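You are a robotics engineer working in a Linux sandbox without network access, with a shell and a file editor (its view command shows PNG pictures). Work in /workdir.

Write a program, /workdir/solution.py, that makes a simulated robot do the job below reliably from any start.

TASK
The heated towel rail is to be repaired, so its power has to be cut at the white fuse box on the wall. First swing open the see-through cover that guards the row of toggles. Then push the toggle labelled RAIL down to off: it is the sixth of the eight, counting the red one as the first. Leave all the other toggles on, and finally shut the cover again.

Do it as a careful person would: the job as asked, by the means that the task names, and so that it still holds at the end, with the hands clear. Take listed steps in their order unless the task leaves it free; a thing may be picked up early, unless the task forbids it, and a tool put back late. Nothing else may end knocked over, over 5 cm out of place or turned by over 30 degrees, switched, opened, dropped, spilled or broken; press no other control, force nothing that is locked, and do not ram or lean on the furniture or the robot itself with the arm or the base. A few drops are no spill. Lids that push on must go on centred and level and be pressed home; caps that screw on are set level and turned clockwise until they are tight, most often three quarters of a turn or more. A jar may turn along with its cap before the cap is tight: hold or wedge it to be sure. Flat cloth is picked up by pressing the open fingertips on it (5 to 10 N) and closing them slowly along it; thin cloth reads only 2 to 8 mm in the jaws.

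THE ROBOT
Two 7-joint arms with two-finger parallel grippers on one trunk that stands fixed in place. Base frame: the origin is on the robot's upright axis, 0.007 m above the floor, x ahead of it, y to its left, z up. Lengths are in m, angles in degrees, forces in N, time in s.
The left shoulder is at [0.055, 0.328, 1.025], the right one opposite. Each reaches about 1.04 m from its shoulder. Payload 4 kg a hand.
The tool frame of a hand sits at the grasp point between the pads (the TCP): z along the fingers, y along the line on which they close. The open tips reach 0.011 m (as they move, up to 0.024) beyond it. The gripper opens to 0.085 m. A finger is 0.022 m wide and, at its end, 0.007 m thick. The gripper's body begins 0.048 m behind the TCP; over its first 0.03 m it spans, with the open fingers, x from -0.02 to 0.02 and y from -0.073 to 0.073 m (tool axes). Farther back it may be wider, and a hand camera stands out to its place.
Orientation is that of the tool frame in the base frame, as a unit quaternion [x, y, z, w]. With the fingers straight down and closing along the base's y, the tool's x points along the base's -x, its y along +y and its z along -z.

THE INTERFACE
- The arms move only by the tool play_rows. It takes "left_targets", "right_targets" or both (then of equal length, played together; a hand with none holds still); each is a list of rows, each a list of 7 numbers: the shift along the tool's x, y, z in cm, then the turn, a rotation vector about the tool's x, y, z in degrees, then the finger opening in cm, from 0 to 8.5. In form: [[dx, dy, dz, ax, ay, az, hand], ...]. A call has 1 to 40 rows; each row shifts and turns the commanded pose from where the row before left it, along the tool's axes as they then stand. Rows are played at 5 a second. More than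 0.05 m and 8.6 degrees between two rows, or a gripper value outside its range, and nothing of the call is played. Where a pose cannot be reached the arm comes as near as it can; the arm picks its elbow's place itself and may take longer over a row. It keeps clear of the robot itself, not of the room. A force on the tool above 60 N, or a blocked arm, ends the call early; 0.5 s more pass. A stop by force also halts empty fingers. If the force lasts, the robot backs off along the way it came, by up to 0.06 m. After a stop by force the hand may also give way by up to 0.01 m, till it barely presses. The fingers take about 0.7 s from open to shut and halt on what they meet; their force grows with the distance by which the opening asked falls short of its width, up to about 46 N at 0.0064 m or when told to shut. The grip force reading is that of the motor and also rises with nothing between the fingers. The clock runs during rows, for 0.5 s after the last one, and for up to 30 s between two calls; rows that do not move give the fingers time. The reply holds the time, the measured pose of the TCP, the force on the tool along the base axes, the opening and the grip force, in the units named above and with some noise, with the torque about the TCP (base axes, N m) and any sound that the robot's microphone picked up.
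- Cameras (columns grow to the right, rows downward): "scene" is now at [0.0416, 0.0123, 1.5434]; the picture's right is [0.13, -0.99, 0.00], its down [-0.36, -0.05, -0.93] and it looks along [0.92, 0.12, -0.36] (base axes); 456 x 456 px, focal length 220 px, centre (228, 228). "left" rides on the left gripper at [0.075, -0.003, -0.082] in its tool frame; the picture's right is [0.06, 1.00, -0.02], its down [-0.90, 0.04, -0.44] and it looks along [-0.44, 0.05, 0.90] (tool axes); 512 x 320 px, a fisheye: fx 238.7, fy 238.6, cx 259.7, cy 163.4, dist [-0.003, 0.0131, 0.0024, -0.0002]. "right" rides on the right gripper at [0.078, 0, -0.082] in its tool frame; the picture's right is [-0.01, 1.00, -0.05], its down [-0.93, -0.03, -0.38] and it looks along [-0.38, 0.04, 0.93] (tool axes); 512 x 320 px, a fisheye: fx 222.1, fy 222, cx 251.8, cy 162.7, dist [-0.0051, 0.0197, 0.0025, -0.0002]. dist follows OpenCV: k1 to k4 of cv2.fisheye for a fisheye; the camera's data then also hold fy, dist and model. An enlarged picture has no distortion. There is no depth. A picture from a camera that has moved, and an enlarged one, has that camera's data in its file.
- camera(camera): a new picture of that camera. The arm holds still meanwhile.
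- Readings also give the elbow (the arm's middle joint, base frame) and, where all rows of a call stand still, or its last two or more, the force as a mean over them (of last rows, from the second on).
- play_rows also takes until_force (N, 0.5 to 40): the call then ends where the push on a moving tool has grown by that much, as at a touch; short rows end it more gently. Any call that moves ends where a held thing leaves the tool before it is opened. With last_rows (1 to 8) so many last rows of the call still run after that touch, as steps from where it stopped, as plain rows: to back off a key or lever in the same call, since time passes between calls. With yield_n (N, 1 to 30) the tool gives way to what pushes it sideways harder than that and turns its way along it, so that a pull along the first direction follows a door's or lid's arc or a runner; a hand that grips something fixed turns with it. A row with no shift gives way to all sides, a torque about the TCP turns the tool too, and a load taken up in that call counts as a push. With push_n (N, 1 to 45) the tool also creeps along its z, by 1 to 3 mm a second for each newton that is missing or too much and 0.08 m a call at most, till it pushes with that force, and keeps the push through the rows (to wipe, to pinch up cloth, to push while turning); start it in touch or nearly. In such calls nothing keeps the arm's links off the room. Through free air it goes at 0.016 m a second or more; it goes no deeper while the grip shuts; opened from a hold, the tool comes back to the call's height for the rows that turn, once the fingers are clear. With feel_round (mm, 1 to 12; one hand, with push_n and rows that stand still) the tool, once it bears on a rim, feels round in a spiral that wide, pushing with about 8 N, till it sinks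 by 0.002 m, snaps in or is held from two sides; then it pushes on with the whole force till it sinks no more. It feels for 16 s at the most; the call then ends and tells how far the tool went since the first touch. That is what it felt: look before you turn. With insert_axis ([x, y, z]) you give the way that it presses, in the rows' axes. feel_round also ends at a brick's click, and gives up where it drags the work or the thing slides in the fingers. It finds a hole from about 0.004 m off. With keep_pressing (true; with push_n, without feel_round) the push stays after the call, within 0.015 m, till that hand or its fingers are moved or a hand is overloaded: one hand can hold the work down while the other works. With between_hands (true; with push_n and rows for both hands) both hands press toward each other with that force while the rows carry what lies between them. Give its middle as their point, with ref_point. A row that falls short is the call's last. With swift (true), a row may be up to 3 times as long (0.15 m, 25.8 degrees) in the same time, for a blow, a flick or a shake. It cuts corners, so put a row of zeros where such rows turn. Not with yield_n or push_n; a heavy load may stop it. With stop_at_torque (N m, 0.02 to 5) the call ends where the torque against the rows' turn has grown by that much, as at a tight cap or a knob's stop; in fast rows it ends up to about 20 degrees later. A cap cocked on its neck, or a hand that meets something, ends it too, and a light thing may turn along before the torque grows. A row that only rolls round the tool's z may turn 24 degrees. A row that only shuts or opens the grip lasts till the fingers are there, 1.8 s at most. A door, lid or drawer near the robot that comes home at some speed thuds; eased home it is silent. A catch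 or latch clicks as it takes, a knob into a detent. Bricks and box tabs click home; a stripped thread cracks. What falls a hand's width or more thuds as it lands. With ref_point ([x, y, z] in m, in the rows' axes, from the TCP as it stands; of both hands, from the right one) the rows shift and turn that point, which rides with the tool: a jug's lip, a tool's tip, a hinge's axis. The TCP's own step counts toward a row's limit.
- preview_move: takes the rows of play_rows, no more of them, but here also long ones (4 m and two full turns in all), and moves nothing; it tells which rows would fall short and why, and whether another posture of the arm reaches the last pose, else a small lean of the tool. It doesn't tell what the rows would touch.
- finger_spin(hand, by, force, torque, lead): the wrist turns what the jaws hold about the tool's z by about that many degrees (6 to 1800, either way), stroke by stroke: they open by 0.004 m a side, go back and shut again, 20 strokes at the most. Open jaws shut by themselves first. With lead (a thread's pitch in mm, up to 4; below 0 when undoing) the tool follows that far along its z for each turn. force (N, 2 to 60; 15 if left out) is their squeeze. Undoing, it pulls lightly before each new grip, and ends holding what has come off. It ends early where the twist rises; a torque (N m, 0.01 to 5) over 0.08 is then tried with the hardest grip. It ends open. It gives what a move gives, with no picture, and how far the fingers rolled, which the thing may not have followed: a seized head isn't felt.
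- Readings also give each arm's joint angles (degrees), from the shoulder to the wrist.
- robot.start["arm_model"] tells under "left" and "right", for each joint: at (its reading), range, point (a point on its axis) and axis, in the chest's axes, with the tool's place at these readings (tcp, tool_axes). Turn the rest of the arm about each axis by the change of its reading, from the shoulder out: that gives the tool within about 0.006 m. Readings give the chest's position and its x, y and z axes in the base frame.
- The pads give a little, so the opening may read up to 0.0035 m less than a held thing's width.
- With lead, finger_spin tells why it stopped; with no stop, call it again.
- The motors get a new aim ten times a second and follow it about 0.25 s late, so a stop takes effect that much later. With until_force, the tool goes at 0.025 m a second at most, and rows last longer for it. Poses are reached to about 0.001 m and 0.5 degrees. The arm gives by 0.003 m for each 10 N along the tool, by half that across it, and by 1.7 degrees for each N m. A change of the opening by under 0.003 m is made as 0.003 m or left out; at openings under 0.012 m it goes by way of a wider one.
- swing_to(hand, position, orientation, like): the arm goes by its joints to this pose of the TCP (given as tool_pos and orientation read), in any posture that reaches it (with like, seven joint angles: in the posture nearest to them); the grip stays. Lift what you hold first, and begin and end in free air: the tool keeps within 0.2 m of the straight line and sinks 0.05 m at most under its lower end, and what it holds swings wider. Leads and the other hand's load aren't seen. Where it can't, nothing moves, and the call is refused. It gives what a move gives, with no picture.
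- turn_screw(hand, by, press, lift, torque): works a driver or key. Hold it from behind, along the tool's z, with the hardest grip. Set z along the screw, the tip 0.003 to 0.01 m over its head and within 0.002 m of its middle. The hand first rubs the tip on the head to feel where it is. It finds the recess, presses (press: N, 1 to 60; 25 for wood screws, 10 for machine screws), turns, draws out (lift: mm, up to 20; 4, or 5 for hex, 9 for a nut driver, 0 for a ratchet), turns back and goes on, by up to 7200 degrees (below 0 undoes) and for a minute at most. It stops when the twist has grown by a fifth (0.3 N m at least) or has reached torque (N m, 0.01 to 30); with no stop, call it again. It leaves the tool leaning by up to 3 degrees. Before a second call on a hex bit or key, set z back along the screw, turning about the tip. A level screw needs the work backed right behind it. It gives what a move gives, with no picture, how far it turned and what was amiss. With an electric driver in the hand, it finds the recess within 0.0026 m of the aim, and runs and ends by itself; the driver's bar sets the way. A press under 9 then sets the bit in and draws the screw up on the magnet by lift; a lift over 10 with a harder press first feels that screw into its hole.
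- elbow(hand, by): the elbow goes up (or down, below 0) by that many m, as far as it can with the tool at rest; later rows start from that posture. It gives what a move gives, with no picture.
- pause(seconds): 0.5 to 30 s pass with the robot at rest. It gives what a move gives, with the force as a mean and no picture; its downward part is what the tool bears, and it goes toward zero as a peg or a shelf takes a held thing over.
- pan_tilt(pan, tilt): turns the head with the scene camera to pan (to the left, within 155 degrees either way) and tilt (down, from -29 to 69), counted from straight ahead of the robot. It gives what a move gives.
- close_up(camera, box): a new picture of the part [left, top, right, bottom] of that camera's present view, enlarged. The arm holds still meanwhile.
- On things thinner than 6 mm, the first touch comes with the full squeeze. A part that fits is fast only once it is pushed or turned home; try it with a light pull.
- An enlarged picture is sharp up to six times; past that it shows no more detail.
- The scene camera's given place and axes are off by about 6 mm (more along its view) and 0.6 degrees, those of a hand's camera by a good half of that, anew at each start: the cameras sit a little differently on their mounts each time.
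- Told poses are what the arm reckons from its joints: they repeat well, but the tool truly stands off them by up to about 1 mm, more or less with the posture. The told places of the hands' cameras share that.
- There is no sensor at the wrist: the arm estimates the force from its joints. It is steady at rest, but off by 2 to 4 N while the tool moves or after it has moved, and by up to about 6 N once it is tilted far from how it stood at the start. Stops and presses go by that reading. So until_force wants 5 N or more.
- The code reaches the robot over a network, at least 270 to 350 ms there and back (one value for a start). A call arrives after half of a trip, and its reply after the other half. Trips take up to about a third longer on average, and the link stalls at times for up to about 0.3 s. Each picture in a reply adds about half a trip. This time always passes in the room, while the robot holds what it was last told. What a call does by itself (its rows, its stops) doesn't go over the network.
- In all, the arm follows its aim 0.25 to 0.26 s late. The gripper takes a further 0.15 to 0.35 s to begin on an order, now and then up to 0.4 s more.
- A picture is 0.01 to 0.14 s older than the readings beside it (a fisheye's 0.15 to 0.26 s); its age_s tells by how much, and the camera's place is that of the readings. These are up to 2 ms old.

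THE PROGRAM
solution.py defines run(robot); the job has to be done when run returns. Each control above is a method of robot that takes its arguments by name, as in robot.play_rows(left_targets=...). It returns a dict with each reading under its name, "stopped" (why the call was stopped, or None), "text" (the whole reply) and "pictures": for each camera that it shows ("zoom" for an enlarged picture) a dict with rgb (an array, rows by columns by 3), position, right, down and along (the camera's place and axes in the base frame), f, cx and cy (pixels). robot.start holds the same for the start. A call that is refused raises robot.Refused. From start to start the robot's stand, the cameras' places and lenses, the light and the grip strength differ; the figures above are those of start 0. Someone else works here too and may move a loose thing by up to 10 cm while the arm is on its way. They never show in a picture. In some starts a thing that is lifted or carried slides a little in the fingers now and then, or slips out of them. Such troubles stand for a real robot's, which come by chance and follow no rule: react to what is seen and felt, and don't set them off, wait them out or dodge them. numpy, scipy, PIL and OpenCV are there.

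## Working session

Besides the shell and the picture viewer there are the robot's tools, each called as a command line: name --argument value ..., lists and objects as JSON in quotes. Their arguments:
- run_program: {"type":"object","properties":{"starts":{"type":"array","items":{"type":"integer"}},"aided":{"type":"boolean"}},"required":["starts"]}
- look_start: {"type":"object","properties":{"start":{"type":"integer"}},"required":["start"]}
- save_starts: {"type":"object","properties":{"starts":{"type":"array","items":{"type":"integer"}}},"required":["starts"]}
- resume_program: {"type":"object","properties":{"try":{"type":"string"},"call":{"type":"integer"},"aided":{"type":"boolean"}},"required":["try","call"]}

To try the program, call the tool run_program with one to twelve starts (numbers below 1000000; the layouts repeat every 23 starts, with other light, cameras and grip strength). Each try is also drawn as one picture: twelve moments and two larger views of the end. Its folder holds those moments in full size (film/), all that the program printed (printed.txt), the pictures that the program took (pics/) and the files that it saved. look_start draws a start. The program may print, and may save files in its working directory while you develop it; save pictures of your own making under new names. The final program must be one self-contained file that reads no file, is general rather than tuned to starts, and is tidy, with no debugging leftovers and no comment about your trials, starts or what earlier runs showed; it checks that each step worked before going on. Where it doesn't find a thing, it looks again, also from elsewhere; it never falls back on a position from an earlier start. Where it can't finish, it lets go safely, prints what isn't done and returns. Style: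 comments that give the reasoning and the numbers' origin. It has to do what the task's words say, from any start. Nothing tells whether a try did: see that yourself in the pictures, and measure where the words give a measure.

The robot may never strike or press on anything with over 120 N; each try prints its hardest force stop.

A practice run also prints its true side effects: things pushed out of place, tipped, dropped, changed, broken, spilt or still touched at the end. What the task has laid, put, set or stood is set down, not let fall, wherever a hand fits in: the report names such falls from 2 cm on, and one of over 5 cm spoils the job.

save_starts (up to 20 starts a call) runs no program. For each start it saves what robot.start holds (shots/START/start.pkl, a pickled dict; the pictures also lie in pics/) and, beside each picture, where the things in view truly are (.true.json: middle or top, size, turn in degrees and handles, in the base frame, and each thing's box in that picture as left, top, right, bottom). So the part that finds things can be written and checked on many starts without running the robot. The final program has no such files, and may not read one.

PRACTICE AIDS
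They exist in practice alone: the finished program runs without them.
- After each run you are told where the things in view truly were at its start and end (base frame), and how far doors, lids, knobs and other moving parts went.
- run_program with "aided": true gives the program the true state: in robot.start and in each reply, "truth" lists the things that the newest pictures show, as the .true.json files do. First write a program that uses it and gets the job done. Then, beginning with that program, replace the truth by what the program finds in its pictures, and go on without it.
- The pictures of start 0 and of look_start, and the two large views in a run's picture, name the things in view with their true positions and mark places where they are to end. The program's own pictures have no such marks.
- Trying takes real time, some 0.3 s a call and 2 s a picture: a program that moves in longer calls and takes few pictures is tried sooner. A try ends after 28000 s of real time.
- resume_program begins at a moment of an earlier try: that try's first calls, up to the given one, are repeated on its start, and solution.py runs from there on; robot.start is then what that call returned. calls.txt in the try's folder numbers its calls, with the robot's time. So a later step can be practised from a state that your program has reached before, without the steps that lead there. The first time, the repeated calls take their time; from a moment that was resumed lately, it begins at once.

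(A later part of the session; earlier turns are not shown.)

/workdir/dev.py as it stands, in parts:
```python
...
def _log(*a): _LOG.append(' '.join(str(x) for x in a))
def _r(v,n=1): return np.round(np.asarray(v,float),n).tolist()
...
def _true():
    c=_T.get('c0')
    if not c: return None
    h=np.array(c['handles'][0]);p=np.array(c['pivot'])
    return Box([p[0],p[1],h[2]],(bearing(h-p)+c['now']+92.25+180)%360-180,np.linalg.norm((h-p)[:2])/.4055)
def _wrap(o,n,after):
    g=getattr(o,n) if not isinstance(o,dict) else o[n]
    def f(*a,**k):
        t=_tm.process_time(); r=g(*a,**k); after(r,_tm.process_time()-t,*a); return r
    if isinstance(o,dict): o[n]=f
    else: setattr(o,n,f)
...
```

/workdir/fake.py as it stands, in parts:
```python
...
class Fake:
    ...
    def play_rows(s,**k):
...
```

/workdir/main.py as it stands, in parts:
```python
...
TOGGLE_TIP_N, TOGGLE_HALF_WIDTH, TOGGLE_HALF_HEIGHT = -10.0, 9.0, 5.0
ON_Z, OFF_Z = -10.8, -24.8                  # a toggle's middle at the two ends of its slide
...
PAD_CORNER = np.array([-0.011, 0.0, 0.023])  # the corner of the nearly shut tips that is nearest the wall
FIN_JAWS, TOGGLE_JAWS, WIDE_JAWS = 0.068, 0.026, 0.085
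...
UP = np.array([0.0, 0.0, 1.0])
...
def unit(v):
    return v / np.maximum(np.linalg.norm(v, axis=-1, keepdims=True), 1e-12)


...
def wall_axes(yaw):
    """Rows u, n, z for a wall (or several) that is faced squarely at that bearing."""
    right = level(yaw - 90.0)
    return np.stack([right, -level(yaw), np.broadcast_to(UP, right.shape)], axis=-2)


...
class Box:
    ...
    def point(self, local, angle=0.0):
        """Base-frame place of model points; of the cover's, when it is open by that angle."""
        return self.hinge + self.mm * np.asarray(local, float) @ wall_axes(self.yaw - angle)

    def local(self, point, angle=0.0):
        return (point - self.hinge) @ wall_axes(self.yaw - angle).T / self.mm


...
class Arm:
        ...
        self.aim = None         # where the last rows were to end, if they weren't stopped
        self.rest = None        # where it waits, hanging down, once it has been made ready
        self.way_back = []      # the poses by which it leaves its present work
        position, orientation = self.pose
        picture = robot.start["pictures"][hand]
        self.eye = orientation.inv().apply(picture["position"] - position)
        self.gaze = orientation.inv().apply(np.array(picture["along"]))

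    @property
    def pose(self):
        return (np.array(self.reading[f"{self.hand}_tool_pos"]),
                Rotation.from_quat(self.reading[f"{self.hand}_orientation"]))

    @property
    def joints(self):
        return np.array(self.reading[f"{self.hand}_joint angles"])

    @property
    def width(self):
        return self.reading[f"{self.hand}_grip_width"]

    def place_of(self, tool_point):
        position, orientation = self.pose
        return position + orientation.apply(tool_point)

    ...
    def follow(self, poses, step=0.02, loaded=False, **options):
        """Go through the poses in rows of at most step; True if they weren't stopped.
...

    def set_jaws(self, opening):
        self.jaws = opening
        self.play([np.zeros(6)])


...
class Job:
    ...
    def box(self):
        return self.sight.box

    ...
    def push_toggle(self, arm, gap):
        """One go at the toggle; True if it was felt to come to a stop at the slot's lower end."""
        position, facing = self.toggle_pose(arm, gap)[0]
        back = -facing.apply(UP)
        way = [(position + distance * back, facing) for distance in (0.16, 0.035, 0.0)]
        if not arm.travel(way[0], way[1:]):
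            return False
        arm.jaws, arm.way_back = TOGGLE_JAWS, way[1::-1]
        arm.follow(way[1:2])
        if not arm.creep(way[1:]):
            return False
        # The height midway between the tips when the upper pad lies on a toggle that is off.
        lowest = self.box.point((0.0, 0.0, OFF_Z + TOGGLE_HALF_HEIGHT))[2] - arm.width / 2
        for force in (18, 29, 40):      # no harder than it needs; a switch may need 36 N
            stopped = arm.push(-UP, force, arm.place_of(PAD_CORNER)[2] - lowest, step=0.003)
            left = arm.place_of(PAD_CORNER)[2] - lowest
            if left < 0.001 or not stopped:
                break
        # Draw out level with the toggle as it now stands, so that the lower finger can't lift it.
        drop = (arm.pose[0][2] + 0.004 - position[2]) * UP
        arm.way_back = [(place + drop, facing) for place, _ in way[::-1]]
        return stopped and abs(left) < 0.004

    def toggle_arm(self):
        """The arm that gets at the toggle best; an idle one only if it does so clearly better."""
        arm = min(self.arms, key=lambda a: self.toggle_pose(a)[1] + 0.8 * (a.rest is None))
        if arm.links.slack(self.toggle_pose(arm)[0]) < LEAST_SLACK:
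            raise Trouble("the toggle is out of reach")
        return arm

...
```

```bash
cd /workdir && cp main.py solution.py; for d in runs/036*; do echo $d; grep -E '^MEASURE' $d/log.txt | cut -c1-170; grep -B2 -E '^TRUECORNER' $d/log.txt | cut -c1-260; grep -E '^(PUSH|TOGGLE|SPANS)' $d/log.txt; done
```

```text
runs/036_start2008
MEASURE scene True 0.4s n 92 scale 0.900 mount [-0.0, -0.0, -0.0, -0.07, 0.0, -0.04] err fin [50.8, 81.4, 14.8] hinge [102.5, 82.5, 14.8]
MEASURE left True 1.0s n 96 scale 1.032 mount [0.38, 0.08, 0.47, 0.02, -0.17, 0.43] err fin [4.9, -2.0, -0.8] hinge [4.8, -1.1, -0.8]
MEASURE left True 0.2s n 96 scale 1.038 mount [0.08, -4.17, -0.4, 0.21, -0.3, 0.35] err fin [0.9, -5.4, -2.8] hinge [-1.9, -3.1, -2.8]
MEASURE left True 0.2s n 72 scale 1.028 mount [1.38, -5.23, -2.43, 0.18, -0.2, 0.39] err fin [-2.4, -0.8, 0.2] hinge [-1.4, 1.3, 0.2]
MEASURE left True 0.2s n 96 scale 1.028 mount [1.46, -4.84, -2.94, 0.21, -0.18, 0.4] err fin [-2.5, -0.3, 0.4] hinge [-1.4, 2.1, 0.4]
MEASURE right True 0.3s n 96 scale 1.027 mount [0.79, -1.32, -3.67, -0.06, 0.15, 0.41] err fin [-2.7, -0.6, 0.4] hinge [-1.1, 2.1, 0.4]
MEASURE right True 0.3s n 96 scale 1.027 mount [2.45, -0.88, -3.76, 0.01, -0.1, 0.54] err fin [-2.6, -0.5, 0.3] hinge [-1.1, 2.2, 0.3]
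MEASURE right True 0.3s n 72 scale 1.028 mount [3.01, -0.66, -4.05, 0.02, -0.22, 0.56] err fin [-2.4, -0.5, 0.0] hinge [-1.3, 2.5, 0.0]
MEASURE right True 0.3s n 93 scale 1.029 mount [3.16, -0.71, -4.05, 0.0, -0.25, 0.56] err fin [-2.3, -0.6, 0.0] hinge [-1.4, 2.2, 0.0]
   r 1 10 t 203.7 [289.4, 5.8, -10.2] F [1.0, 6.0, -4.0] w 0.0256 q [28, 35, 18, 39, 51, 32, 31] el [727, 378, -95] 95.0 0.0144
   r 18 18 t 206.4 [289.4, 4.9, -19.0] F [-0.0, 4.0, -0.0] w 0.026 q [30, 34, 21, 43, 54, 29, 27] el [729, 384, -92] 95.0 0.0143 stopped in row 9 (right hand): the force on the tool changed by as much as was asked; the commanded pose now l
TRUECORNER [282.9, -19.2, -18.6] est [285.2, -19.5, -18.7] 0.0143
   r 21 29 t 210.1 [288.9, 4.8, -21.9] F [1.0, 4.0, -5.0] w 0.0364 q [31, 35, 22, 43, 55, 29, 25] el [726, 387, -93] 95.0 0.0143 stopped in row 9 (right hand): the force on the tool changed by as much as was asked; the commanded pose now l
TRUECORNER [282.7, -19.3, -21.5] est [284.9, -19.6, -21.5] 0.0143
   r 26 40 t 214.1 [289.6, 5.6, -20.3] F [-2.0, 4.0, 1.0] w 0.0268 q [32, 34, 25, 46, 58, 25, 20] el [728, 393, -91] 95.0 0.0142 stopped in row 11 (right hand): the force on the tool changed by as much as was asked; the commanded pose now 
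TRUECORNER [283.1, -18.4, -19.1] est [285.3, -18.8, -19.1] 0.0142
--
   r 1 10 t 245.9 [289.1, 3.9, -11.9] F [1.0, 4.0, -4.0] w 0.0264 q [28, 35, 17, 39, 52, 32, 30] el [727, 376, -95] 95.0 0.0142
   r 17 18 t 248.5 [289.6, 3.3, -19.3] F [0.0, 5.0, -2.0] w 0.0268 q [30, 35, 20, 43, 55, 29, 26] el [729, 382, -93] 95.0 0.0142 stopped in row 9 (right hand): the force on the tool changed by as much as was asked; the commanded pose now l
TRUECORNER [283.2, -20.8, -18.9] est [285.4, -21.1, -19.0] 0.0142
   r 21 29 t 252.2 [289.4, 2.9, -19.8] F [2.0, 6.0, -1.0] w 0.0268 q [31, 34, 23, 45, 57, 26, 22] el [728, 387, -92] 95.0 0.0142 stopped in row 9 (right hand): the force on the tool changed by as much as was asked; the commanded pose now l
TRUECORNER [282.9, -21.2, -18.9] est [285.1, -21.5, -19.0] 0.0142
   r 27 40 t 256.2 [289.4, 2.3, -20.4] F [0.0, 5.0, -1.0] w 0.0268 q [32, 34, 27, 48, 61, 22, 16] el [728, 394, -91] 95.0 0.0141 stopped in row 11 (right hand): the force on the tool changed by as much as was asked; the commanded pose now 
TRUECORNER [282.5, -21.6, -18.8] est [284.8, -22.0, -18.8] 0.014
--
   r 9 10 t 285.2 [289.2, 2.5, -10.9] F [2.0, 5.0, -3.0] w 0.0264 q [26, 35, 13, 40, 55, 31, 30] el [733, 370, -92] 95.0 0.0134
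   r 18 18 t 288.1 [288.9, 2.5, -20.1] F [-1.0, 4.0, -2.0] w 0.0268 q [27, 34, 16, 43, 57, 28, 26] el [735, 375, -90] 95.0 0.0134 stopped in row 10 (right hand): the force on the tool changed by as much as was asked; the commanded pose now 
TRUECORNER [281.9, -21.5, -19.8] est [284.2, -21.9, -19.9] 0.0134
   r 20 29 t 291.5 [288.9, 2.2, -20.4] F [-1.0, 3.0, 1.0] w 0.0268 q [28, 34, 16, 44, 58, 28, 25] el [735, 376, -90] 95.0 0.0134 stopped in row 8 (right hand): the force on the tool changed by as much as was asked; the commanded pose now l
TRUECORNER [282.0, -21.8, -19.9] est [284.2, -22.1, -20.0] 0.0134
   r 26 40 t 295.5 [288.6, 1.6, -20.8] F [-2.0, 5.0, -0.0] w 0.0272 q [29, 34, 19, 46, 60, 25, 21] el [735, 380, -89] 95.0 0.0132 stopped in row 11 (right hand): the force on the tool changed by as much as was asked; the commanded pose now 
TRUECORNER [281.6, -22.3, -19.9] est [283.8, -22.7, -20.0] 0.0132
SPANS 17.1s {'left': [4.0, 95.0], 'right': [0.0, 61.0]}
PUSH right 0.002 False heading 36 pitch 2.7
TOGGLE 0.71 0.60 1.07 1.02 1.00 1.01 1.04 0.94
PUSH right 0.0005 False heading 36 pitch 3.9
TOGGLE 0.71 0.59 1.06 1.01 1.01 1.01 1.05 0.95
PUSH right -0.001 False heading 37 pitch 2.1
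TOGGLE 0.71 0.60 1.07 1.02 1.01 1.00 1.05 0.95
runs/036_start2058
MEASURE scene True 0.3s n 96 scale 0.900 mount [0.0, 0.0, -0.02, 0.15, -0.04, 0.2] err fin [29.5, 115.9, 4.1] hinge [91.9, 116.7, 4.1]
MEASURE left True 1.0s n 96 scale 1.055 mount [-0.31, -0.01, -0.34, -0.03, 0.06, -0.2] err fin [1.9, 4.6, 1.4] hinge [4.9, 3.1, 1.4]
MEASURE left True 0.2s n 96 scale 1.062 mount [-0.84, -2.31, -0.5, 0.16, 0.0, -0.28] err fin [0.4, 0.7, -0.1] hinge [0.9, 0.1, -0.1]
MEASURE left True 0.2s n 72 scale 1.057 mount [0.45, -2.57, 1.28, 0.13, -0.0, -0.28] err fin [0.0, 0.9, 1.0] hinge [2.4, 0.2, 1.0]
MEASURE left True 0.2s n 96 scale 1.057 mount [0.2, -2.59, 1.5, 0.16, 0.03, -0.25] err fin [0.0, 0.4, 0.9] hinge [2.3, -0.0, 0.9]
MEASURE right True 0.2s n 96 scale 1.056 mount [2.12, 4.48, -3.78, -0.28, 0.02, -0.39] err fin [-0.2, 0.4, 0.9] hinge [2.4, -0.0, 0.9]
MEASURE right True 0.3s n 96 scale 1.056 mount [1.37, 3.6, -4.15, -0.31, 0.15, -0.42] err fin [-0.5, 0.9, 0.7] hinge [2.3, 0.6, 0.7]
MEASURE right True 0.3s n 72 scale 1.056 mount [0.9, 3.81, -4.79, -0.29, 0.14, -0.43] err fin [-0.7, 1.6, 0.4] hinge [2.2, 1.3, 0.4]
MEASURE right True 0.3s n 96 scale 1.056 mount [0.67, 4.08, -4.18, -0.23, 0.13, -0.43] err fin [-0.8, 0.8, 0.3] hinge [2.2, 0.9, 0.3]
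   r 1 10 t 238.5 [288.8, 5.5, -10.8] F [-0.0, 1.0, 2.0] w 0.0259 q [13, 34, 6, 29, 31, 29, 59] el [648, 429, -144] 95.3 0.0148
   r 18 18 t 241.2 [287.9, 5.5, -20.0] F [-1.0, -0.0, 4.0] w 0.0259 q [14, 33, 8, 35, 33, 25, 55] el [652, 436, -138] 95.3 0.0146 stopped in row 9 (right hand): the force on the tool changed by as much as was asked; the commanded pose now l
TRUECORNER [285.2, -17.4, -18.8] est [285.1, -18.5, -19.3] 0.0146
   r 20 29 t 244.6 [287.9, 5.0, -20.4] F [-2.0, -2.0, 9.0] w 0.0265 q [14, 33, 8, 35, 33, 24, 54] el [652, 436, -138] 95.3 0.0145 stopped in row 8 (right hand): the force on the tool changed by as much as was asked; the commanded pose now l
TRUECORNER [285.3, -17.9, -19.1] est [285.2, -19.0, -19.5] 0.0145
   r 26 40 t 249.7 [288.4, 4.5, -35.7] F [-0.0, 2.0, 2.0] w 0.0295 q [16, 31, 14, 43, 37, 16, 47] el [653, 449, -132] 95.3 -0.0 stopped in row 16 (right hand): the force on the tool changed by as much as was asked; the commanded pose now 
TRUECORNER [285.4, -18.3, -33.6] est [285.3, -19.4, -34.1] -0.0
SPANS 17.3s {'left': [22.0, 95.0], 'right': [0.0, 69.0]}
PUSH right 0.002 True heading 33 pitch 3.8
TOGGLE 0.75 0.57 1.09 0.99 0.88 -1.09 0.48 0.20
```

```bash
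cd /workdir && grep -n -E ' 203\.7 s' runs/036_start2008/calls.txt; grep -n ' 238\.5 s' runs/036_start2058/calls.txt; cat > solution.py <<'E'
import numpy as np
from scipy.spatial.transform import Rotation
def run(robot):
    r=robot.start; R=Rotation.from_quat(r['right_orientation']); z0=r['right_tool_pos'][2]; p0=np.array(r['right_tool_pos'])
    print(r['right_force']); c=0
    for d in [8,8,6,4,4]+[2]*14:
        c+=d
        r=robot.play_rows(right_targets=[[*R.inv().apply([0,0,-d/20]),0,0,0,2.6]]*2+[[0,0,0,0,0,0,2.6]]*3)
        t=robot.camera(camera='right')
        print(c,(1000*(r['right_tool_pos']-p0)).round(1),r['right_force'],r['right_grip_width'],r['right_gripper_force'],[x['now'] for x in t['truth'] if 'towel' in x['name']],r['stopped'])
        if r['stopped']: break
E
echo; for d in runs/0[12]* runs/03[24]*; do [ -f $d/log.txt ] && echo -n "${d#runs/}:$(grep -B6 '^PUSH' $d/log.txt | grep -oE '^ +[lr] [0-9]+ (18|29|40) ' | awk '{printf "%s%s ", $1,$3}')| "; done
```

```text
116:116 203.7 s play_rows
134:134 238.5 s play_rows

010_start11:r18 r29 | 010_start19:r18 r29 r40 | 010_start2:r18 | 010_start21:| 010_start3:| 010_start4:| 012_start17:l18 l29 | 012_start21:| 012_start4:r18 | 015_start17:l18 l29 | 015_start18:l18 l29 | 015_start21:r18 r29 r40 | 015_start4:r18 | 016_start13:l18 l29 | 016_start17:l18 l29 | 016_start18:l18 l29 | 016_start8:r18 | 017_start26:l18 | 017_start28:l18 l29 l40 | 017_start30:r18 r29 r40 | 017_start32:r18 r29 | 017_start33:l18 l29 l40 | 017_start41:l18 l29 | 018_start18:l18 l29 | 018_start6:l18 l29 | 019_start35:l18 | 019_start37:r18 | 019_start38:l18 l29 | 019_start42:r18 r29 | 019_start43:l18 | 019_start45:l18 l29 l40 | 019_start46:l18 l29 l40 | 019_start47:l18 | 020_start48:r18 r29 | 020_start50:r18 | 020_start54:r18 r29 r40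 | 020_start57:r18 r29 r40 | 020_start62:l18 l29 | 020_start63:l18 l29 | 020_start67:r18 | 023_start13:l18 l29 | 023_start41:l18 l29 | 023_start63:l18 l29 | 023_start67:r18 | 024_start13:l18 l29 | 024_start63:l18 l29 | 024_start67:r18 | 024_start80:r18 r29 r40 | 027_start1001:l18 l29 l40 | 027_start1011:l18 | 032_start1005:l18 | 032_start1006:l18 | 034_start1005:l18 | 034_start1007:l18 l29 l40 | 034_start1010:r18 r29 | 
```

resume_program --try "036_start2008" --call 116 --aided true

```text
start 2008: the program ran to its end; ended at 247 s after 38 calls; force stops 0; side effects: fuses rail is still touched; picture: runs/037_start2008/film.png
truly, at the start (base frame, m): fuse box cover middle [0.894, -0.092, 1.464], turned to 14.5 degrees (shut 0.0, open 110.0); key safe door middle [0.605, -0.434, 1.36], turned to 0.0 degrees (shut 0.0, open 110.0); shoe dryer timer middle [0.571, -0.261, 0.791], turned to 0.0 degrees (shut 0.0, open 180.0); key safe right wheel middle [0.551, -0.479, 1.492], turned to 0.0 degrees (shut 0.0, open 324.0); key safe middle wheel middle [0.603, -0.429, 1.492], turned to 0.0 degrees (shut 0.0, open 324.0); wind-up torch middle [0.677, -0.372, 0.803], turned -137.0 degrees; torch crank middle [0.709, -0.406, 0.841], turned to 0.0 degrees (shut 0.0, open 360.0)
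truly, at the end (base frame, m): fuse box cover middle [0.948, 0.19, 1.464], turned to 95.0 degrees (shut 0.0, open 110.0); towel rail breaker middle [0.887, -0.194, 1.438], slid to -0.0 (shut 0.0, open 0.014); store sockets breaker middle [0.851, -0.228, 1.452], slid to 0.0144 (shut 0.0, open 0.014); laundry breaker middle [0.923, -0.16, 1.452], slid to 0.0144 (shut 0.0, open 0.014); bench sockets breaker middle [0.958, -0.127, 1.452], slid to 0.0144 (shut 0.0, open 0.014); lights breaker middle [0.994, -0.093, 1.452], slid to 0.0144 (shut 0.0, open 0.014); rcd switch middle [1.03, -0.059, 1.452], slid to 0.0144 (shut 0.0, open 0.014); rcd test button middle [1.035, -0.064, 1.515], slid to -0.0 (shut 0.0, open 0.003); main switch middle [1.066, -0.025, 1.452], slid to 0.0144 (shut 0.0, open 0.014); key safe left wheel middle [0.655, -0.38, 1.492], turned to 0.0 degrees (shut 0.0, open 324.0); key safe middle wheel middle [0.603, -0.429, 1.492], turned to 0.0 degrees (shut 0.0, open 324.0); key safe door middle [0.605, -0.434, 1.36], turned to 0.0 degrees (shut 0.0, open 110.0); key safe right wheel middle [0.551, -0.479, 1.492], turned to 0.0 degrees (shut 0.0, open 324.0)
truly, parts that move: fuse box cover turns from 0 (shut) to 110 (open) degrees: 14.5 at the start, 14.5 to 95.1 on the way, 95 at the end; key safe door turns from 0 (shut) to 110 (open) degrees: 0 at the start, 0 to 0 on the way, 0 at the end; shoe dryer timer turns from 0 (shut) to 180 (open) degrees: 0 at the start, 0 to 0 on the way, 0 at the end; key safe right wheel turns from 0 (shut) to 324 (open) degrees: 0 at the start, 0 to 0 on the way, 0 at the end; key safe middle wheel turns from 0 (shut) to 324 (open) degrees: 0 at the start, 0 to 0 on the way, 0 at the end; torch crank turns from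 0 (shut) to 360 (open) degrees: 0 at the start, 0 to 0 on the way, 0 at the end; key safe left wheel turns from 0 (shut) to 324 (open) degrees: 0 at the start, 0 to 0 on the way, 0 at the end; towel rail breaker slides from 0 (shut) to 14 (open) mm: 14.4 at the start, -0 to 14.4 on the way, -0 at the end
[-4.9, 3.3, -3.8]
8 [ 0.   0.2 -7.7] [-5.1, 3.0, -2.3] 0.0256 0.1 [0.0144] None
16 [ 0.6  0.  -9.6] [0.3, 4.8, 4.8] 0.0268 3.5 [0.0143] None
22 [  0.4  -0.3 -10.3] [4.6, 4.9, 10.6] 0.0272 5.5 [0.0143] None
26 [  0.5  -0.4 -10.8] [10.6, 5.7, 16.4] 0.028 7.8 [0.0142] None
30 [  0.5  -0.3 -11.3] [13.1, 6.6, 19.6] 0.0284 9.7 [0.0142] None
32 [  0.5  -0.4 -11.5] [14.8, 6.6, 21.8] 0.0284 10.4 [0.0141] None
34 [  0.7  -0.6 -11.8] [16.1, 7.4, 24.3] 0.0288 11.5 [0.014] None
36 [  0.6  -0.6 -11.9] [17.0, 7.1, 24.7] 0.0292 12.1 [0.0139] None
38 [  0.7  -0.6 -12.2] [18.8, 7.6, 27.2] 0.0292 12.8 [0.0138] None
40 [  0.7  -0.3 -12.7] [20.7, 7.8, 29.3] 0.0296 13.1 [0.0137] None
42 [  0.8  -0.3 -12.9] [22.1, 8.0, 31.6] 0.03 14.4 [0.0136] None
44 [  0.8  -0.5 -14.4] [22.3, 7.3, 31.8] 0.03 15.0 [0.0123] None
46 [  0.8  -0.5 -16.3] [21.9, 6.7, 31.5] 0.03 15.1 [0.0102] None
48 [  0.9  -0.6 -18.4] [21.6, 6.6, 31.7] 0.03 14.4 [0.0083] None
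50 [  1.   -0.4 -19.8] [21.1, 6.4, 32.0] 0.03 14.1 [0.0068] None
52 [  0.7  -0.2 -22.1] [20.9, 7.6, 32.1] 0.03 15.2 [0.0044] None
54 [  0.9  -0.5 -23.6] [20.5, 7.4, 31.6] 0.03 14.9 [0.0028] None
56 [  0.8  -0.6 -25.8] [21.1, 7.3, 31.9] 0.03 14.5 [0.0007] None
58 [  0.6  -0.4 -26.6] [21.7, 6.7, 32.2] 0.03 15.4 [-0.0] None
```

```bash
cd /workdir && cp main.py solution.py; python3 - <<'E'
import glob,re,collections
C=collections.Counter(); pulls=[]
seen={}
for f in sorted(glob.glob('runs/0*/log.txt')):
    if int(f[5:8])>=15: seen[f.split('start')[1]]=f
for f in seen.values():
    L=open(f).read().split('\n')
    p=[l for l in L if re.match(r' +[lr] \d+ (12|25) t',l)]
    i=[k for k,l in enumerate(L) if l.startswith('SWING') and ' 0.0 ' in l[:18]]
    if not i: continue
    seq=[(l.split()[2], 'click' in l) for l in L[i[-1]-5:i[-1]] if re.match(r' +[lr] \d+ (12|25|40) t',l)]
    C[str(seq)]+=1
    if len(seq)>1: print(f,seq)
print(C)
E
grep -B6 -m1 '^SWING right 0.0' runs/036_start2058/log.txt | cut -c1-330; grep -A4 -m1 '^TAKE' runs/036_start2058/log.txt | cut -c1-230
```

```text
Counter({"[('12', True)]": 36})
   r 1  t 330.8 [303.9, 290.6, -0.6] F [1.0, 2.0, -0.0] w 0.0419 q [45, 20, -8, 51, 86, 71, 19] el [686, 554, -96] 39.9 -0.0
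TAKE right True
   r 5  t 332.8 [352.9, 223.5, -0.4] F [-2.0, 4.0, 2.0] w 0.0419 q [35, 12, -6, 61, 82, 59, 18] el [740, 543, -82] 28.2 -0.0
   r 11  t 335.9 [405.6, 51.7, -0.4] F [-3.0, 2.0, 4.0] w 0.0419 q [14, 18, -1, 52, 67, 41, 29] el [723, 492, -94] 2.7 -0.0
   r 23 12 t 339.9 [406.2, 32.2, -0.5] F [2.0, 4.0, 3.0] w 0.0419 q [12, 21, -1, 49, 65, 40, 31] el [713, 479, -99] -0.0 -0.0 heard: click stopped in row 15 (right hand): the force on the tool changed by as much as was asked; the commanded pose now 
KEYS [("right joints allow a turn about the tool's z of", [260.0, -140.0]), ('heard', 'click'), ('stopped in row 15 (right hand)', "the force on the tool changed by as much as was asked; the commanded pose now lies on the row's line, as far along as the tool got")] 1
SWING right 0.0 True felt -0.2 true -0.0
TAKE right True
   r 10  t 146.5 [402.5, 52.8, -0.6] F [1.0, 1.0, 2.0] w 0.0419 q [16, 19, 0, 52, 70, 42, 26] el [717, 491, -95] 3.4 0.0148
   r 11  t 149.7 [350.3, 222.7, -0.6] F [4.0, 1.0, 2.0] w 0.0419 q [37, 15, -5, 58, 82, 62, 18] el [725, 542, -86] 28.7 0.0148
   r 5  t 151.5 [300.3, 291.1, -0.5] F [5.0, 3.0, 0.0] w 0.0419 q [47, 22, -6, 47, 86, 73, 21] el [672, 558, -102] 40.7 0.0148
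   r 1  t 152.7 [298.0, 293.5, -0.6] F [3.0, 4.0, 2.0] w 0.0419 q [47, 22, -6, 47, 86, 73, 20] el [672, 558, -102] 41.2 0.0148
```

```bash
cd /workdir && cp main.py main_v5.py && python3 - <<'E'
s=open('main.py').read()
s=s.replace('''    def place_of(self, tool_point):''','''    @property
    def force(self):
        return np.array(self.reading[f"{self.hand}_force"])

    def place_of(self, tool_point):''')
s=s.replace('''    def set_jaws(self, opening):''','''    def bear_down(self, floor, within):
        """Press the upper pad down, no harder than it takes; True if it came to a stop at that height.

        Under this load the outstretched arm also drags sideways, nearly as hard as it presses, and
        until_force would count that too. So it goes in steps, each of which eases the drag off.
        """
        unloaded, height = self.force, np.inf
        aim, orientation = self.aim or self.pose
        for _ in range(30):
            before, height = height, self.place_of(PAD_CORNER)[2] + self.width / 2 - floor
            if abs(height) < within and before - height < 0.0015:       # of a step, the finger gives 1 mm
                return True
            load = self.force - unloaded
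            # A switch may need 36 N and the reading may be off by 6; at 60 N the robot would stop itself.
            if height < -within or load[2] > 46.0:
                break
            drag = load - load[2] * UP
            # Lengthwise the arm gives about 0.2 mm a newton; the first 3 N may be the reading's error.
            aim = aim - 0.004 * UP + 0.0001 * unit(drag) * max(np.linalg.norm(drag) - 3.0, 0.0)
            if not self.follow([(aim, orientation)], loaded=True):
                break
        return False

    def set_jaws(self, opening):''')
a=s.index("        # The height midway between the tips when"); b=s.index("    def toggle_arm(self):")
s=s[:a]+'''        top_when_off = self.box.point((0.0, 0.0, OFF_Z + TOGGLE_HALF_HEIGHT))[2]
        felt_off = arm.bear_down(top_when_off, (ON_Z - OFF_Z) / 2 * self.box.mm)
        # Rise till the toggle is midway between the fingers, and draw out level: the lower one mustn't lift it.
        drop = (arm.pose[0][2] + TOGGLE_JAWS / 2 - TOGGLE_HALF_HEIGHT * self.box.mm - position[2]) * UP
        arm.way_back = [(place + drop, facing) for place, _ in way[1::-1]]
        arm.follow([(position + drop, facing)], step=0.006, loaded=True)
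        return felt_off

'''+s[b:]
open('main.py','w').write(s)
E
cat main.py dev.py > solution.py; cat >> solution.py <<'E'
_wrap(Arm,'bear_down',lambda r,t,s,floor,w:_log('BEAR',r,'left %.1f'%(1000*(s.place_of(PAD_CORNER)[2]+s.width/2-floor)),'corner',_r(_true().local(s.place_of(PAD_CORNER))),'aim-pose',_r(1000*wall_axes(_true().yaw)@(s.aim[0]-s.pose[0])) if s.aim else None))
E
```

```text
(no output)
```

run_program --starts '[2008,2058,1007,33,35]' --aided true

```text
start 2008: the program ran to its end; ended at 403 s after 233 calls; force stops 0; side effects: none; picture: runs/038_start2008/film.png
truly, at the start (base frame, m): fuse box cover middle [0.894, -0.092, 1.464], turned to 14.5 degrees (shut 0.0, open 110.0); key safe door middle [0.605, -0.434, 1.36], turned to 0.0 degrees (shut 0.0, open 110.0); shoe dryer timer middle [0.571, -0.261, 0.791], turned to 0.0 degrees (shut 0.0, open 180.0); key safe right wheel middle [0.551, -0.479, 1.492], turned to 0.0 degrees (shut 0.0, open 324.0); key safe middle wheel middle [0.603, -0.429, 1.492], turned to 0.0 degrees (shut 0.0, open 324.0); wind-up torch middle [0.677, -0.372, 0.803], turned -137.0 degrees; torch crank middle [0.709, -0.406, 0.841], turned to 0.0 degrees (shut 0.0, open 360.0)
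truly, at the end (base frame, m): fuse box cover middle [0.928, -0.138, 1.464], turned to 0.0 degrees (shut 0.0, open 110.0); towel rail breaker middle [0.887, -0.194, 1.446], slid to 0.0077 (shut 0.0, open 0.014); key safe door middle [0.605, -0.434, 1.36], turned to 0.0 degrees (shut 0.0, open 110.0); shoe dryer timer middle [0.571, -0.261, 0.791], turned to 0.0 degrees (shut 0.0, open 180.0); wind-up torch switch middle [0.644, -0.338, 0.831], slid to 0.0 (shut 0.0, open 0.014); wind-up torch middle [0.677, -0.372, 0.803], turned -137.0 degrees; torch crank middle [0.709, -0.406, 0.841], turned to 0.0 degrees (shut 0.0, open 360.0)
truly, parts that move: fuse box cover turns from 0 (shut) to 110 (open) degrees: 14.5 at the start, -0 to 95.2 on the way, 0 at the end; key safe door turns from 0 (shut) to 110 (open) degrees: 0 at the start, 0 to 0 on the way, 0 at the end; shoe dryer timer turns from 0 (shut) to 180 (open) degrees: 0 at the start, 0 to 0 on the way, 0 at the end; key safe right wheel turns from 0 (shut) to 324 (open) degrees: 0 at the start, 0 to 0 on the way, 0 at the end; key safe middle wheel turns from 0 (shut) to 324 (open) degrees: 0 at the start, 0 to 0 on the way, 0 at the end; torch crank turns from 0 (shut) to 360 (open) degrees: 0 at the start, 0 to 0 on the way, 0 at the end; towel rail breaker slides from 0 (shut) to 14 (open) mm: 14.4 at the start, 7.7 to 14.4 on the way, 7.7 at the end; laundry breaker slides from 0 (shut) to 14 (open) mm: 14.4 at the start, 14.4 to 14.4 on the way, 14.4 at the end
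Done: RAIL is off and the cover is shut.

start 2058: the program ran to its end; ended at 359 s after 214 calls; force stops 0; side effects: none; picture: runs/038_start2058/film.png
truly, at the start (base frame, m): fuse box cover middle [0.936, -0.205, 1.522], turned to 0.0 degrees (shut 0.0, open 110.0); shoe dryer timer middle [0.59, -0.383, 0.829], turned to 0.0 degrees (shut 0.0, open 180.0); wind-up torch switch middle [0.676, -0.451, 0.87], slid to 0.0 (shut 0.0, open 0.015)
truly, at the end (base frame, m): fuse box cover middle [0.91, 0.132, 1.522], turned to 95.4 degrees (shut 0.0, open 110.0); towel rail breaker middle [0.903, -0.269, 1.503], slid to 0.0075 (shut 0.0, open 0.015); shoe dryer timer middle [0.59, -0.383, 0.829], turned to 0.0 degrees (shut 0.0, open 180.0); wind-up torch switch middle [0.676, -0.451, 0.87], slid to 0.0 (shut 0.0, open 0.015)
truly, parts that move: fuse box cover turns from 0 (shut) to 110 (open) degrees: 0 at the start, 0 to 95.7 on the way, 95.4 at the end; shoe dryer timer turns from 0 (shut) to 180 (open) degrees: 0 at the start, 0 to 0 on the way, 0 at the end; wind-up torch switch slides from 0 (shut) to 15 (open) mm: 0 at the start, 0 to 0 on the way, 0 at the end; towel rail breaker slides from 0 (shut) to 15 (open) mm: 14.8 at the start, 7.5 to 14.8 on the way, 7.5 at the end; bench sockets breaker slides from 0 (shut) to 15 (open) mm: 14.8 at the start, 14.8 to 14.8 on the way, 14.8 at the end; laundry breaker slides from 0 (shut) to 15 (open) mm: 14.8 at the start, 14.8 to 14.8 on the way, 14.8 at the end; store sockets breaker slides from 0 (shut) to 15 (open) mm: 14.8 at the start, 14.8 to 14.8 on the way, 14.8 at the end; boiler breaker slides from 0 (shut) to 15 (open) mm: 14.8 at the start, 14.8 to 14.8 on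 the way, 14.8 at the end
Stopped: the RAIL toggle did not go down. Not done: switch RAIL off, shut the cover.

start 1007: the program ran to its end; ended at 305 s after 184 calls; force stops 0; side effects: none; picture: runs/038_start1007/film.png
truly, at the start (base frame, m): fuse box cover middle [0.763, -0.159, 1.353], turned to 16.4 degrees (shut 0.0, open 110.0); key safe door middle [0.517, -0.492, 1.258], turned to 0.0 degrees (shut 0.0, open 110.0); wind-up torch switch middle [0.549, -0.403, 0.771], slid to 0.0 (shut 0.0, open 0.013); shoe dryer timer middle [0.477, -0.335, 0.734], turned to 0.0 degrees (shut 0.0, open 180.0); torch crank middle [0.611, -0.462, 0.781], turned to 0.0 degrees (shut 0.0, open 360.0); wind-up torch middle [0.58, -0.433, 0.745], turned -133.0 degrees
truly, at the end (base frame, m): fuse box cover middle [0.803, 0.099, 1.353], turned to 95.7 degrees (shut 0.0, open 110.0); towel rail breaker middle [0.764, -0.259, 1.341], slid to 0.012 (shut 0.0, open 0.013); key safe door middle [0.517, -0.492, 1.258], turned to 0.0 degrees (shut 0.0, open 110.0); boiler breaker middle [0.702, -0.325, 1.342], slid to 0.0132 (shut 0.0, open 0.013); shoe dryer timer middle [0.477, -0.335, 0.734], turned to 0.0 degrees (shut 0.0, open 180.0); store sockets breaker middle [0.733, -0.292, 1.342], slid to 0.0132 (shut 0.0, open 0.013); torch crank middle [0.611, -0.462, 0.781], turned to 0.0 degrees (shut 0.0, open 360.0); wind-up torch middle [0.58, -0.433, 0.745], turned -133.0 degrees
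truly, parts that move: fuse box cover turns from 0 (shut) to 110 (open) degrees: 16.4 at the start, 16.2 to 95.7 on the way, 95.7 at the end; key safe door turns from 0 (shut) to 110 (open) degrees: 0 at the start, 0 to 0 on the way, 0 at the end; wind-up torch switch slides from 0 (shut) to 13 (open) mm: 0 at the start, 0 to 0 on the way, 0 at the end; shoe dryer timer turns from 0 (shut) to 180 (open) degrees: 0 at the start, 0 to 0 on the way, 0 at the end; torch crank turns from 0 (shut) to 360 (open) degrees: 0 at the start, 0 to 0 on the way, 0 at the end; towel rail breaker slides from 0 (shut) to 13 (open) mm: 13.2 at the start, 12 to 13.2 on the way, 12 at the end; boiler breaker slides from 0 (shut) to 13 (open) mm: 13.2 at the start, 13.2 to 13.2 on the way, 13.2 at the end; store sockets breaker slides from 0 (shut) to 13 (open) mm: 13.2 at the start, 13.2 to 13.2 on the way, 13.2 at the end
Stopped: the RAIL toggle did not go down. Not done: switch RAIL off, shut the cover.

start 33: the program ran to its end; ended at 310 s after 178 calls; force stops 0; side effects: none; picture: runs/038_start33/film.png
truly, at the start (base frame, m): fuse box cover middle [0.921, -0.048, 1.392], turned to 0.0 degrees (shut 0.0, open 110.0); key safe door middle [0.612, -0.322, 1.294], turned to 0.0 degrees (shut 0.0, open 110.0); key safe right wheel middle [0.56, -0.363, 1.419], turned to 0.0 degrees (shut 0.0, open 324.0); key safe middle wheel middle [0.61, -0.318, 1.419], turned to 0.0 degrees (shut 0.0, open 324.0); key safe left wheel middle [0.66, -0.272, 1.419], turned to 0.0 degrees (shut 0.0, open 324.0)
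truly, at the end (base frame, m): fuse box cover middle [0.921, -0.048, 1.392], turned to 0.0 degrees (shut 0.0, open 110.0); towel rail breaker middle [0.881, -0.101, 1.37], slid to 0.0024 (shut 0.0, open 0.014); key safe door middle [0.612, -0.322, 1.294], turned to 0.0 degrees (shut 0.0, open 110.0); key safe right wheel middle [0.56, -0.363, 1.419], turned to 0.0 degrees (shut 0.0, open 324.0); key safe middle wheel middle [0.61, -0.318, 1.419], turned to 0.0 degrees (shut 0.0, open 324.0); key safe left wheel middle [0.66, -0.272, 1.419], turned to 0.0 degrees (shut 0.0, open 324.0)
truly, parts that move: fuse box cover turns from 0 (shut) to 110 (open) degrees: 0 at the start, 0 to 95.1 on the way, 0 at the end; key safe door turns from 0 (shut) to 110 (open) degrees: 0 at the start, 0 to 0 on the way, 0 at the end; key safe right wheel turns from 0 (shut) to 324 (open) degrees: 0 at the start, 0 to 0 on the way, 0 at the end; key safe middle wheel turns from 0 (shut) to 324 (open) degrees: 0 at the start, 0 to 0 on the way, 0 at the end; key safe left wheel turns from 0 (shut) to 324 (open) degrees: 0 at the start, 0 to 0 on the way, 0 at the end; towel rail breaker slides from 0 (shut) to 14 (open) mm: 13.6 at the start, 2.4 to 13.6 on the way, 2.4 at the end; store sockets breaker slides from 0 (shut) to 14 (open) mm: 13.6 at the start, 13.6 to 13.6 on the way, 13.6 at the end; laundry breaker slides from 0 (shut) to 14 (open) mm: 13.6 at the start, 13.6 to 13.6 on the way, 13.6 at the end
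Done: RAIL is off and the cover is shut.

start 35: the program ran to its end; ended at 210 s after 111 calls; force stops 0; side effects: none; picture: runs/038_start35/film.png
truly, at the start (base frame, m): fuse box cover middle [0.879, 0.005, 1.509], turned to 0.0 degrees (shut 0.0, open 110.0); key safe door middle [0.557, -0.311, 1.402], turned to 0.0 degrees (shut 0.0, open 110.0); wind-up torch switch middle [0.594, -0.212, 0.857], slid to 0.0 (shut 0.0, open 0.015); torch crank middle [0.662, -0.279, 0.868], turned to 0.0 degrees (shut 0.0, open 360.0); shoe dryer timer middle [0.515, -0.135, 0.816], turned to 0.0 degrees (shut 0.0, open 180.0); wind-up torch middle [0.628, -0.246, 0.829], turned -135.0 degrees; key safe right wheel middle [0.503, -0.359, 1.539], turned to 0.0 degrees (shut 0.0, open 324.0); key safe middle wheel middle [0.555, -0.307, 1.539], turned to 0.0 degrees (shut 0.0, open 324.0)
truly, at the end (base frame, m): fuse box cover middle [0.879, 0.005, 1.509], turned to -0.0 degrees (shut 0.0, open 110.0); towel rail breaker middle [0.838, -0.055, 1.483], slid to -0.0 (shut 0.0, open 0.015); key safe door middle [0.557, -0.311, 1.402], turned to 0.0 degrees (shut 0.0, open 110.0); torch crank middle [0.662, -0.279, 0.868], turned to 0.0 degrees (shut 0.0, open 360.0); shoe dryer timer middle [0.515, -0.135, 0.816], turned to 0.0 degrees (shut 0.0, open 180.0); wind-up torch middle [0.628, -0.246, 0.829], turned -135.0 degrees; key safe right wheel middle [0.503, -0.359, 1.539], turned to 0.0 degrees (shut 0.0, open 324.0); key safe middle wheel middle [0.555, -0.307, 1.539], turned to 0.0 degrees (shut 0.0, open 324.0)
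truly, parts that move: fuse box cover turns from 0 (shut) to 110 (open) degrees: 0 at the start, 0 to 93.1 on the way, -0 at the end; key safe door turns from 0 (shut) to 110 (open) degrees: 0 at the start, 0 to 0 on the way, 0 at the end; wind-up torch switch slides from 0 (shut) to 15 (open) mm: 0 at the start, 0 to 0 on the way, 0 at the end; torch crank turns from 0 (shut) to 360 (open) degrees: 0 at the start, 0 to 0 on the way, 0 at the end; shoe dryer timer turns from 0 (shut) to 180 (open) degrees: 0 at the start, 0 to 0 on the way, 0 at the end; key safe right wheel turns from 0 (shut) to 324 (open) degrees: 0 at the start, 0 to 0 on the way, 0 at the end; key safe middle wheel turns from 0 (shut) to 324 (open) degrees: 0 at the start, 0 to 0 on the way, 0 at the end; towel rail breaker slides from 0 (shut) to 15 (open) mm: 14.8 at the start, -0 to 14.8 on the way, -0 at the end
Done: RAIL is off and the cover is shut.
```

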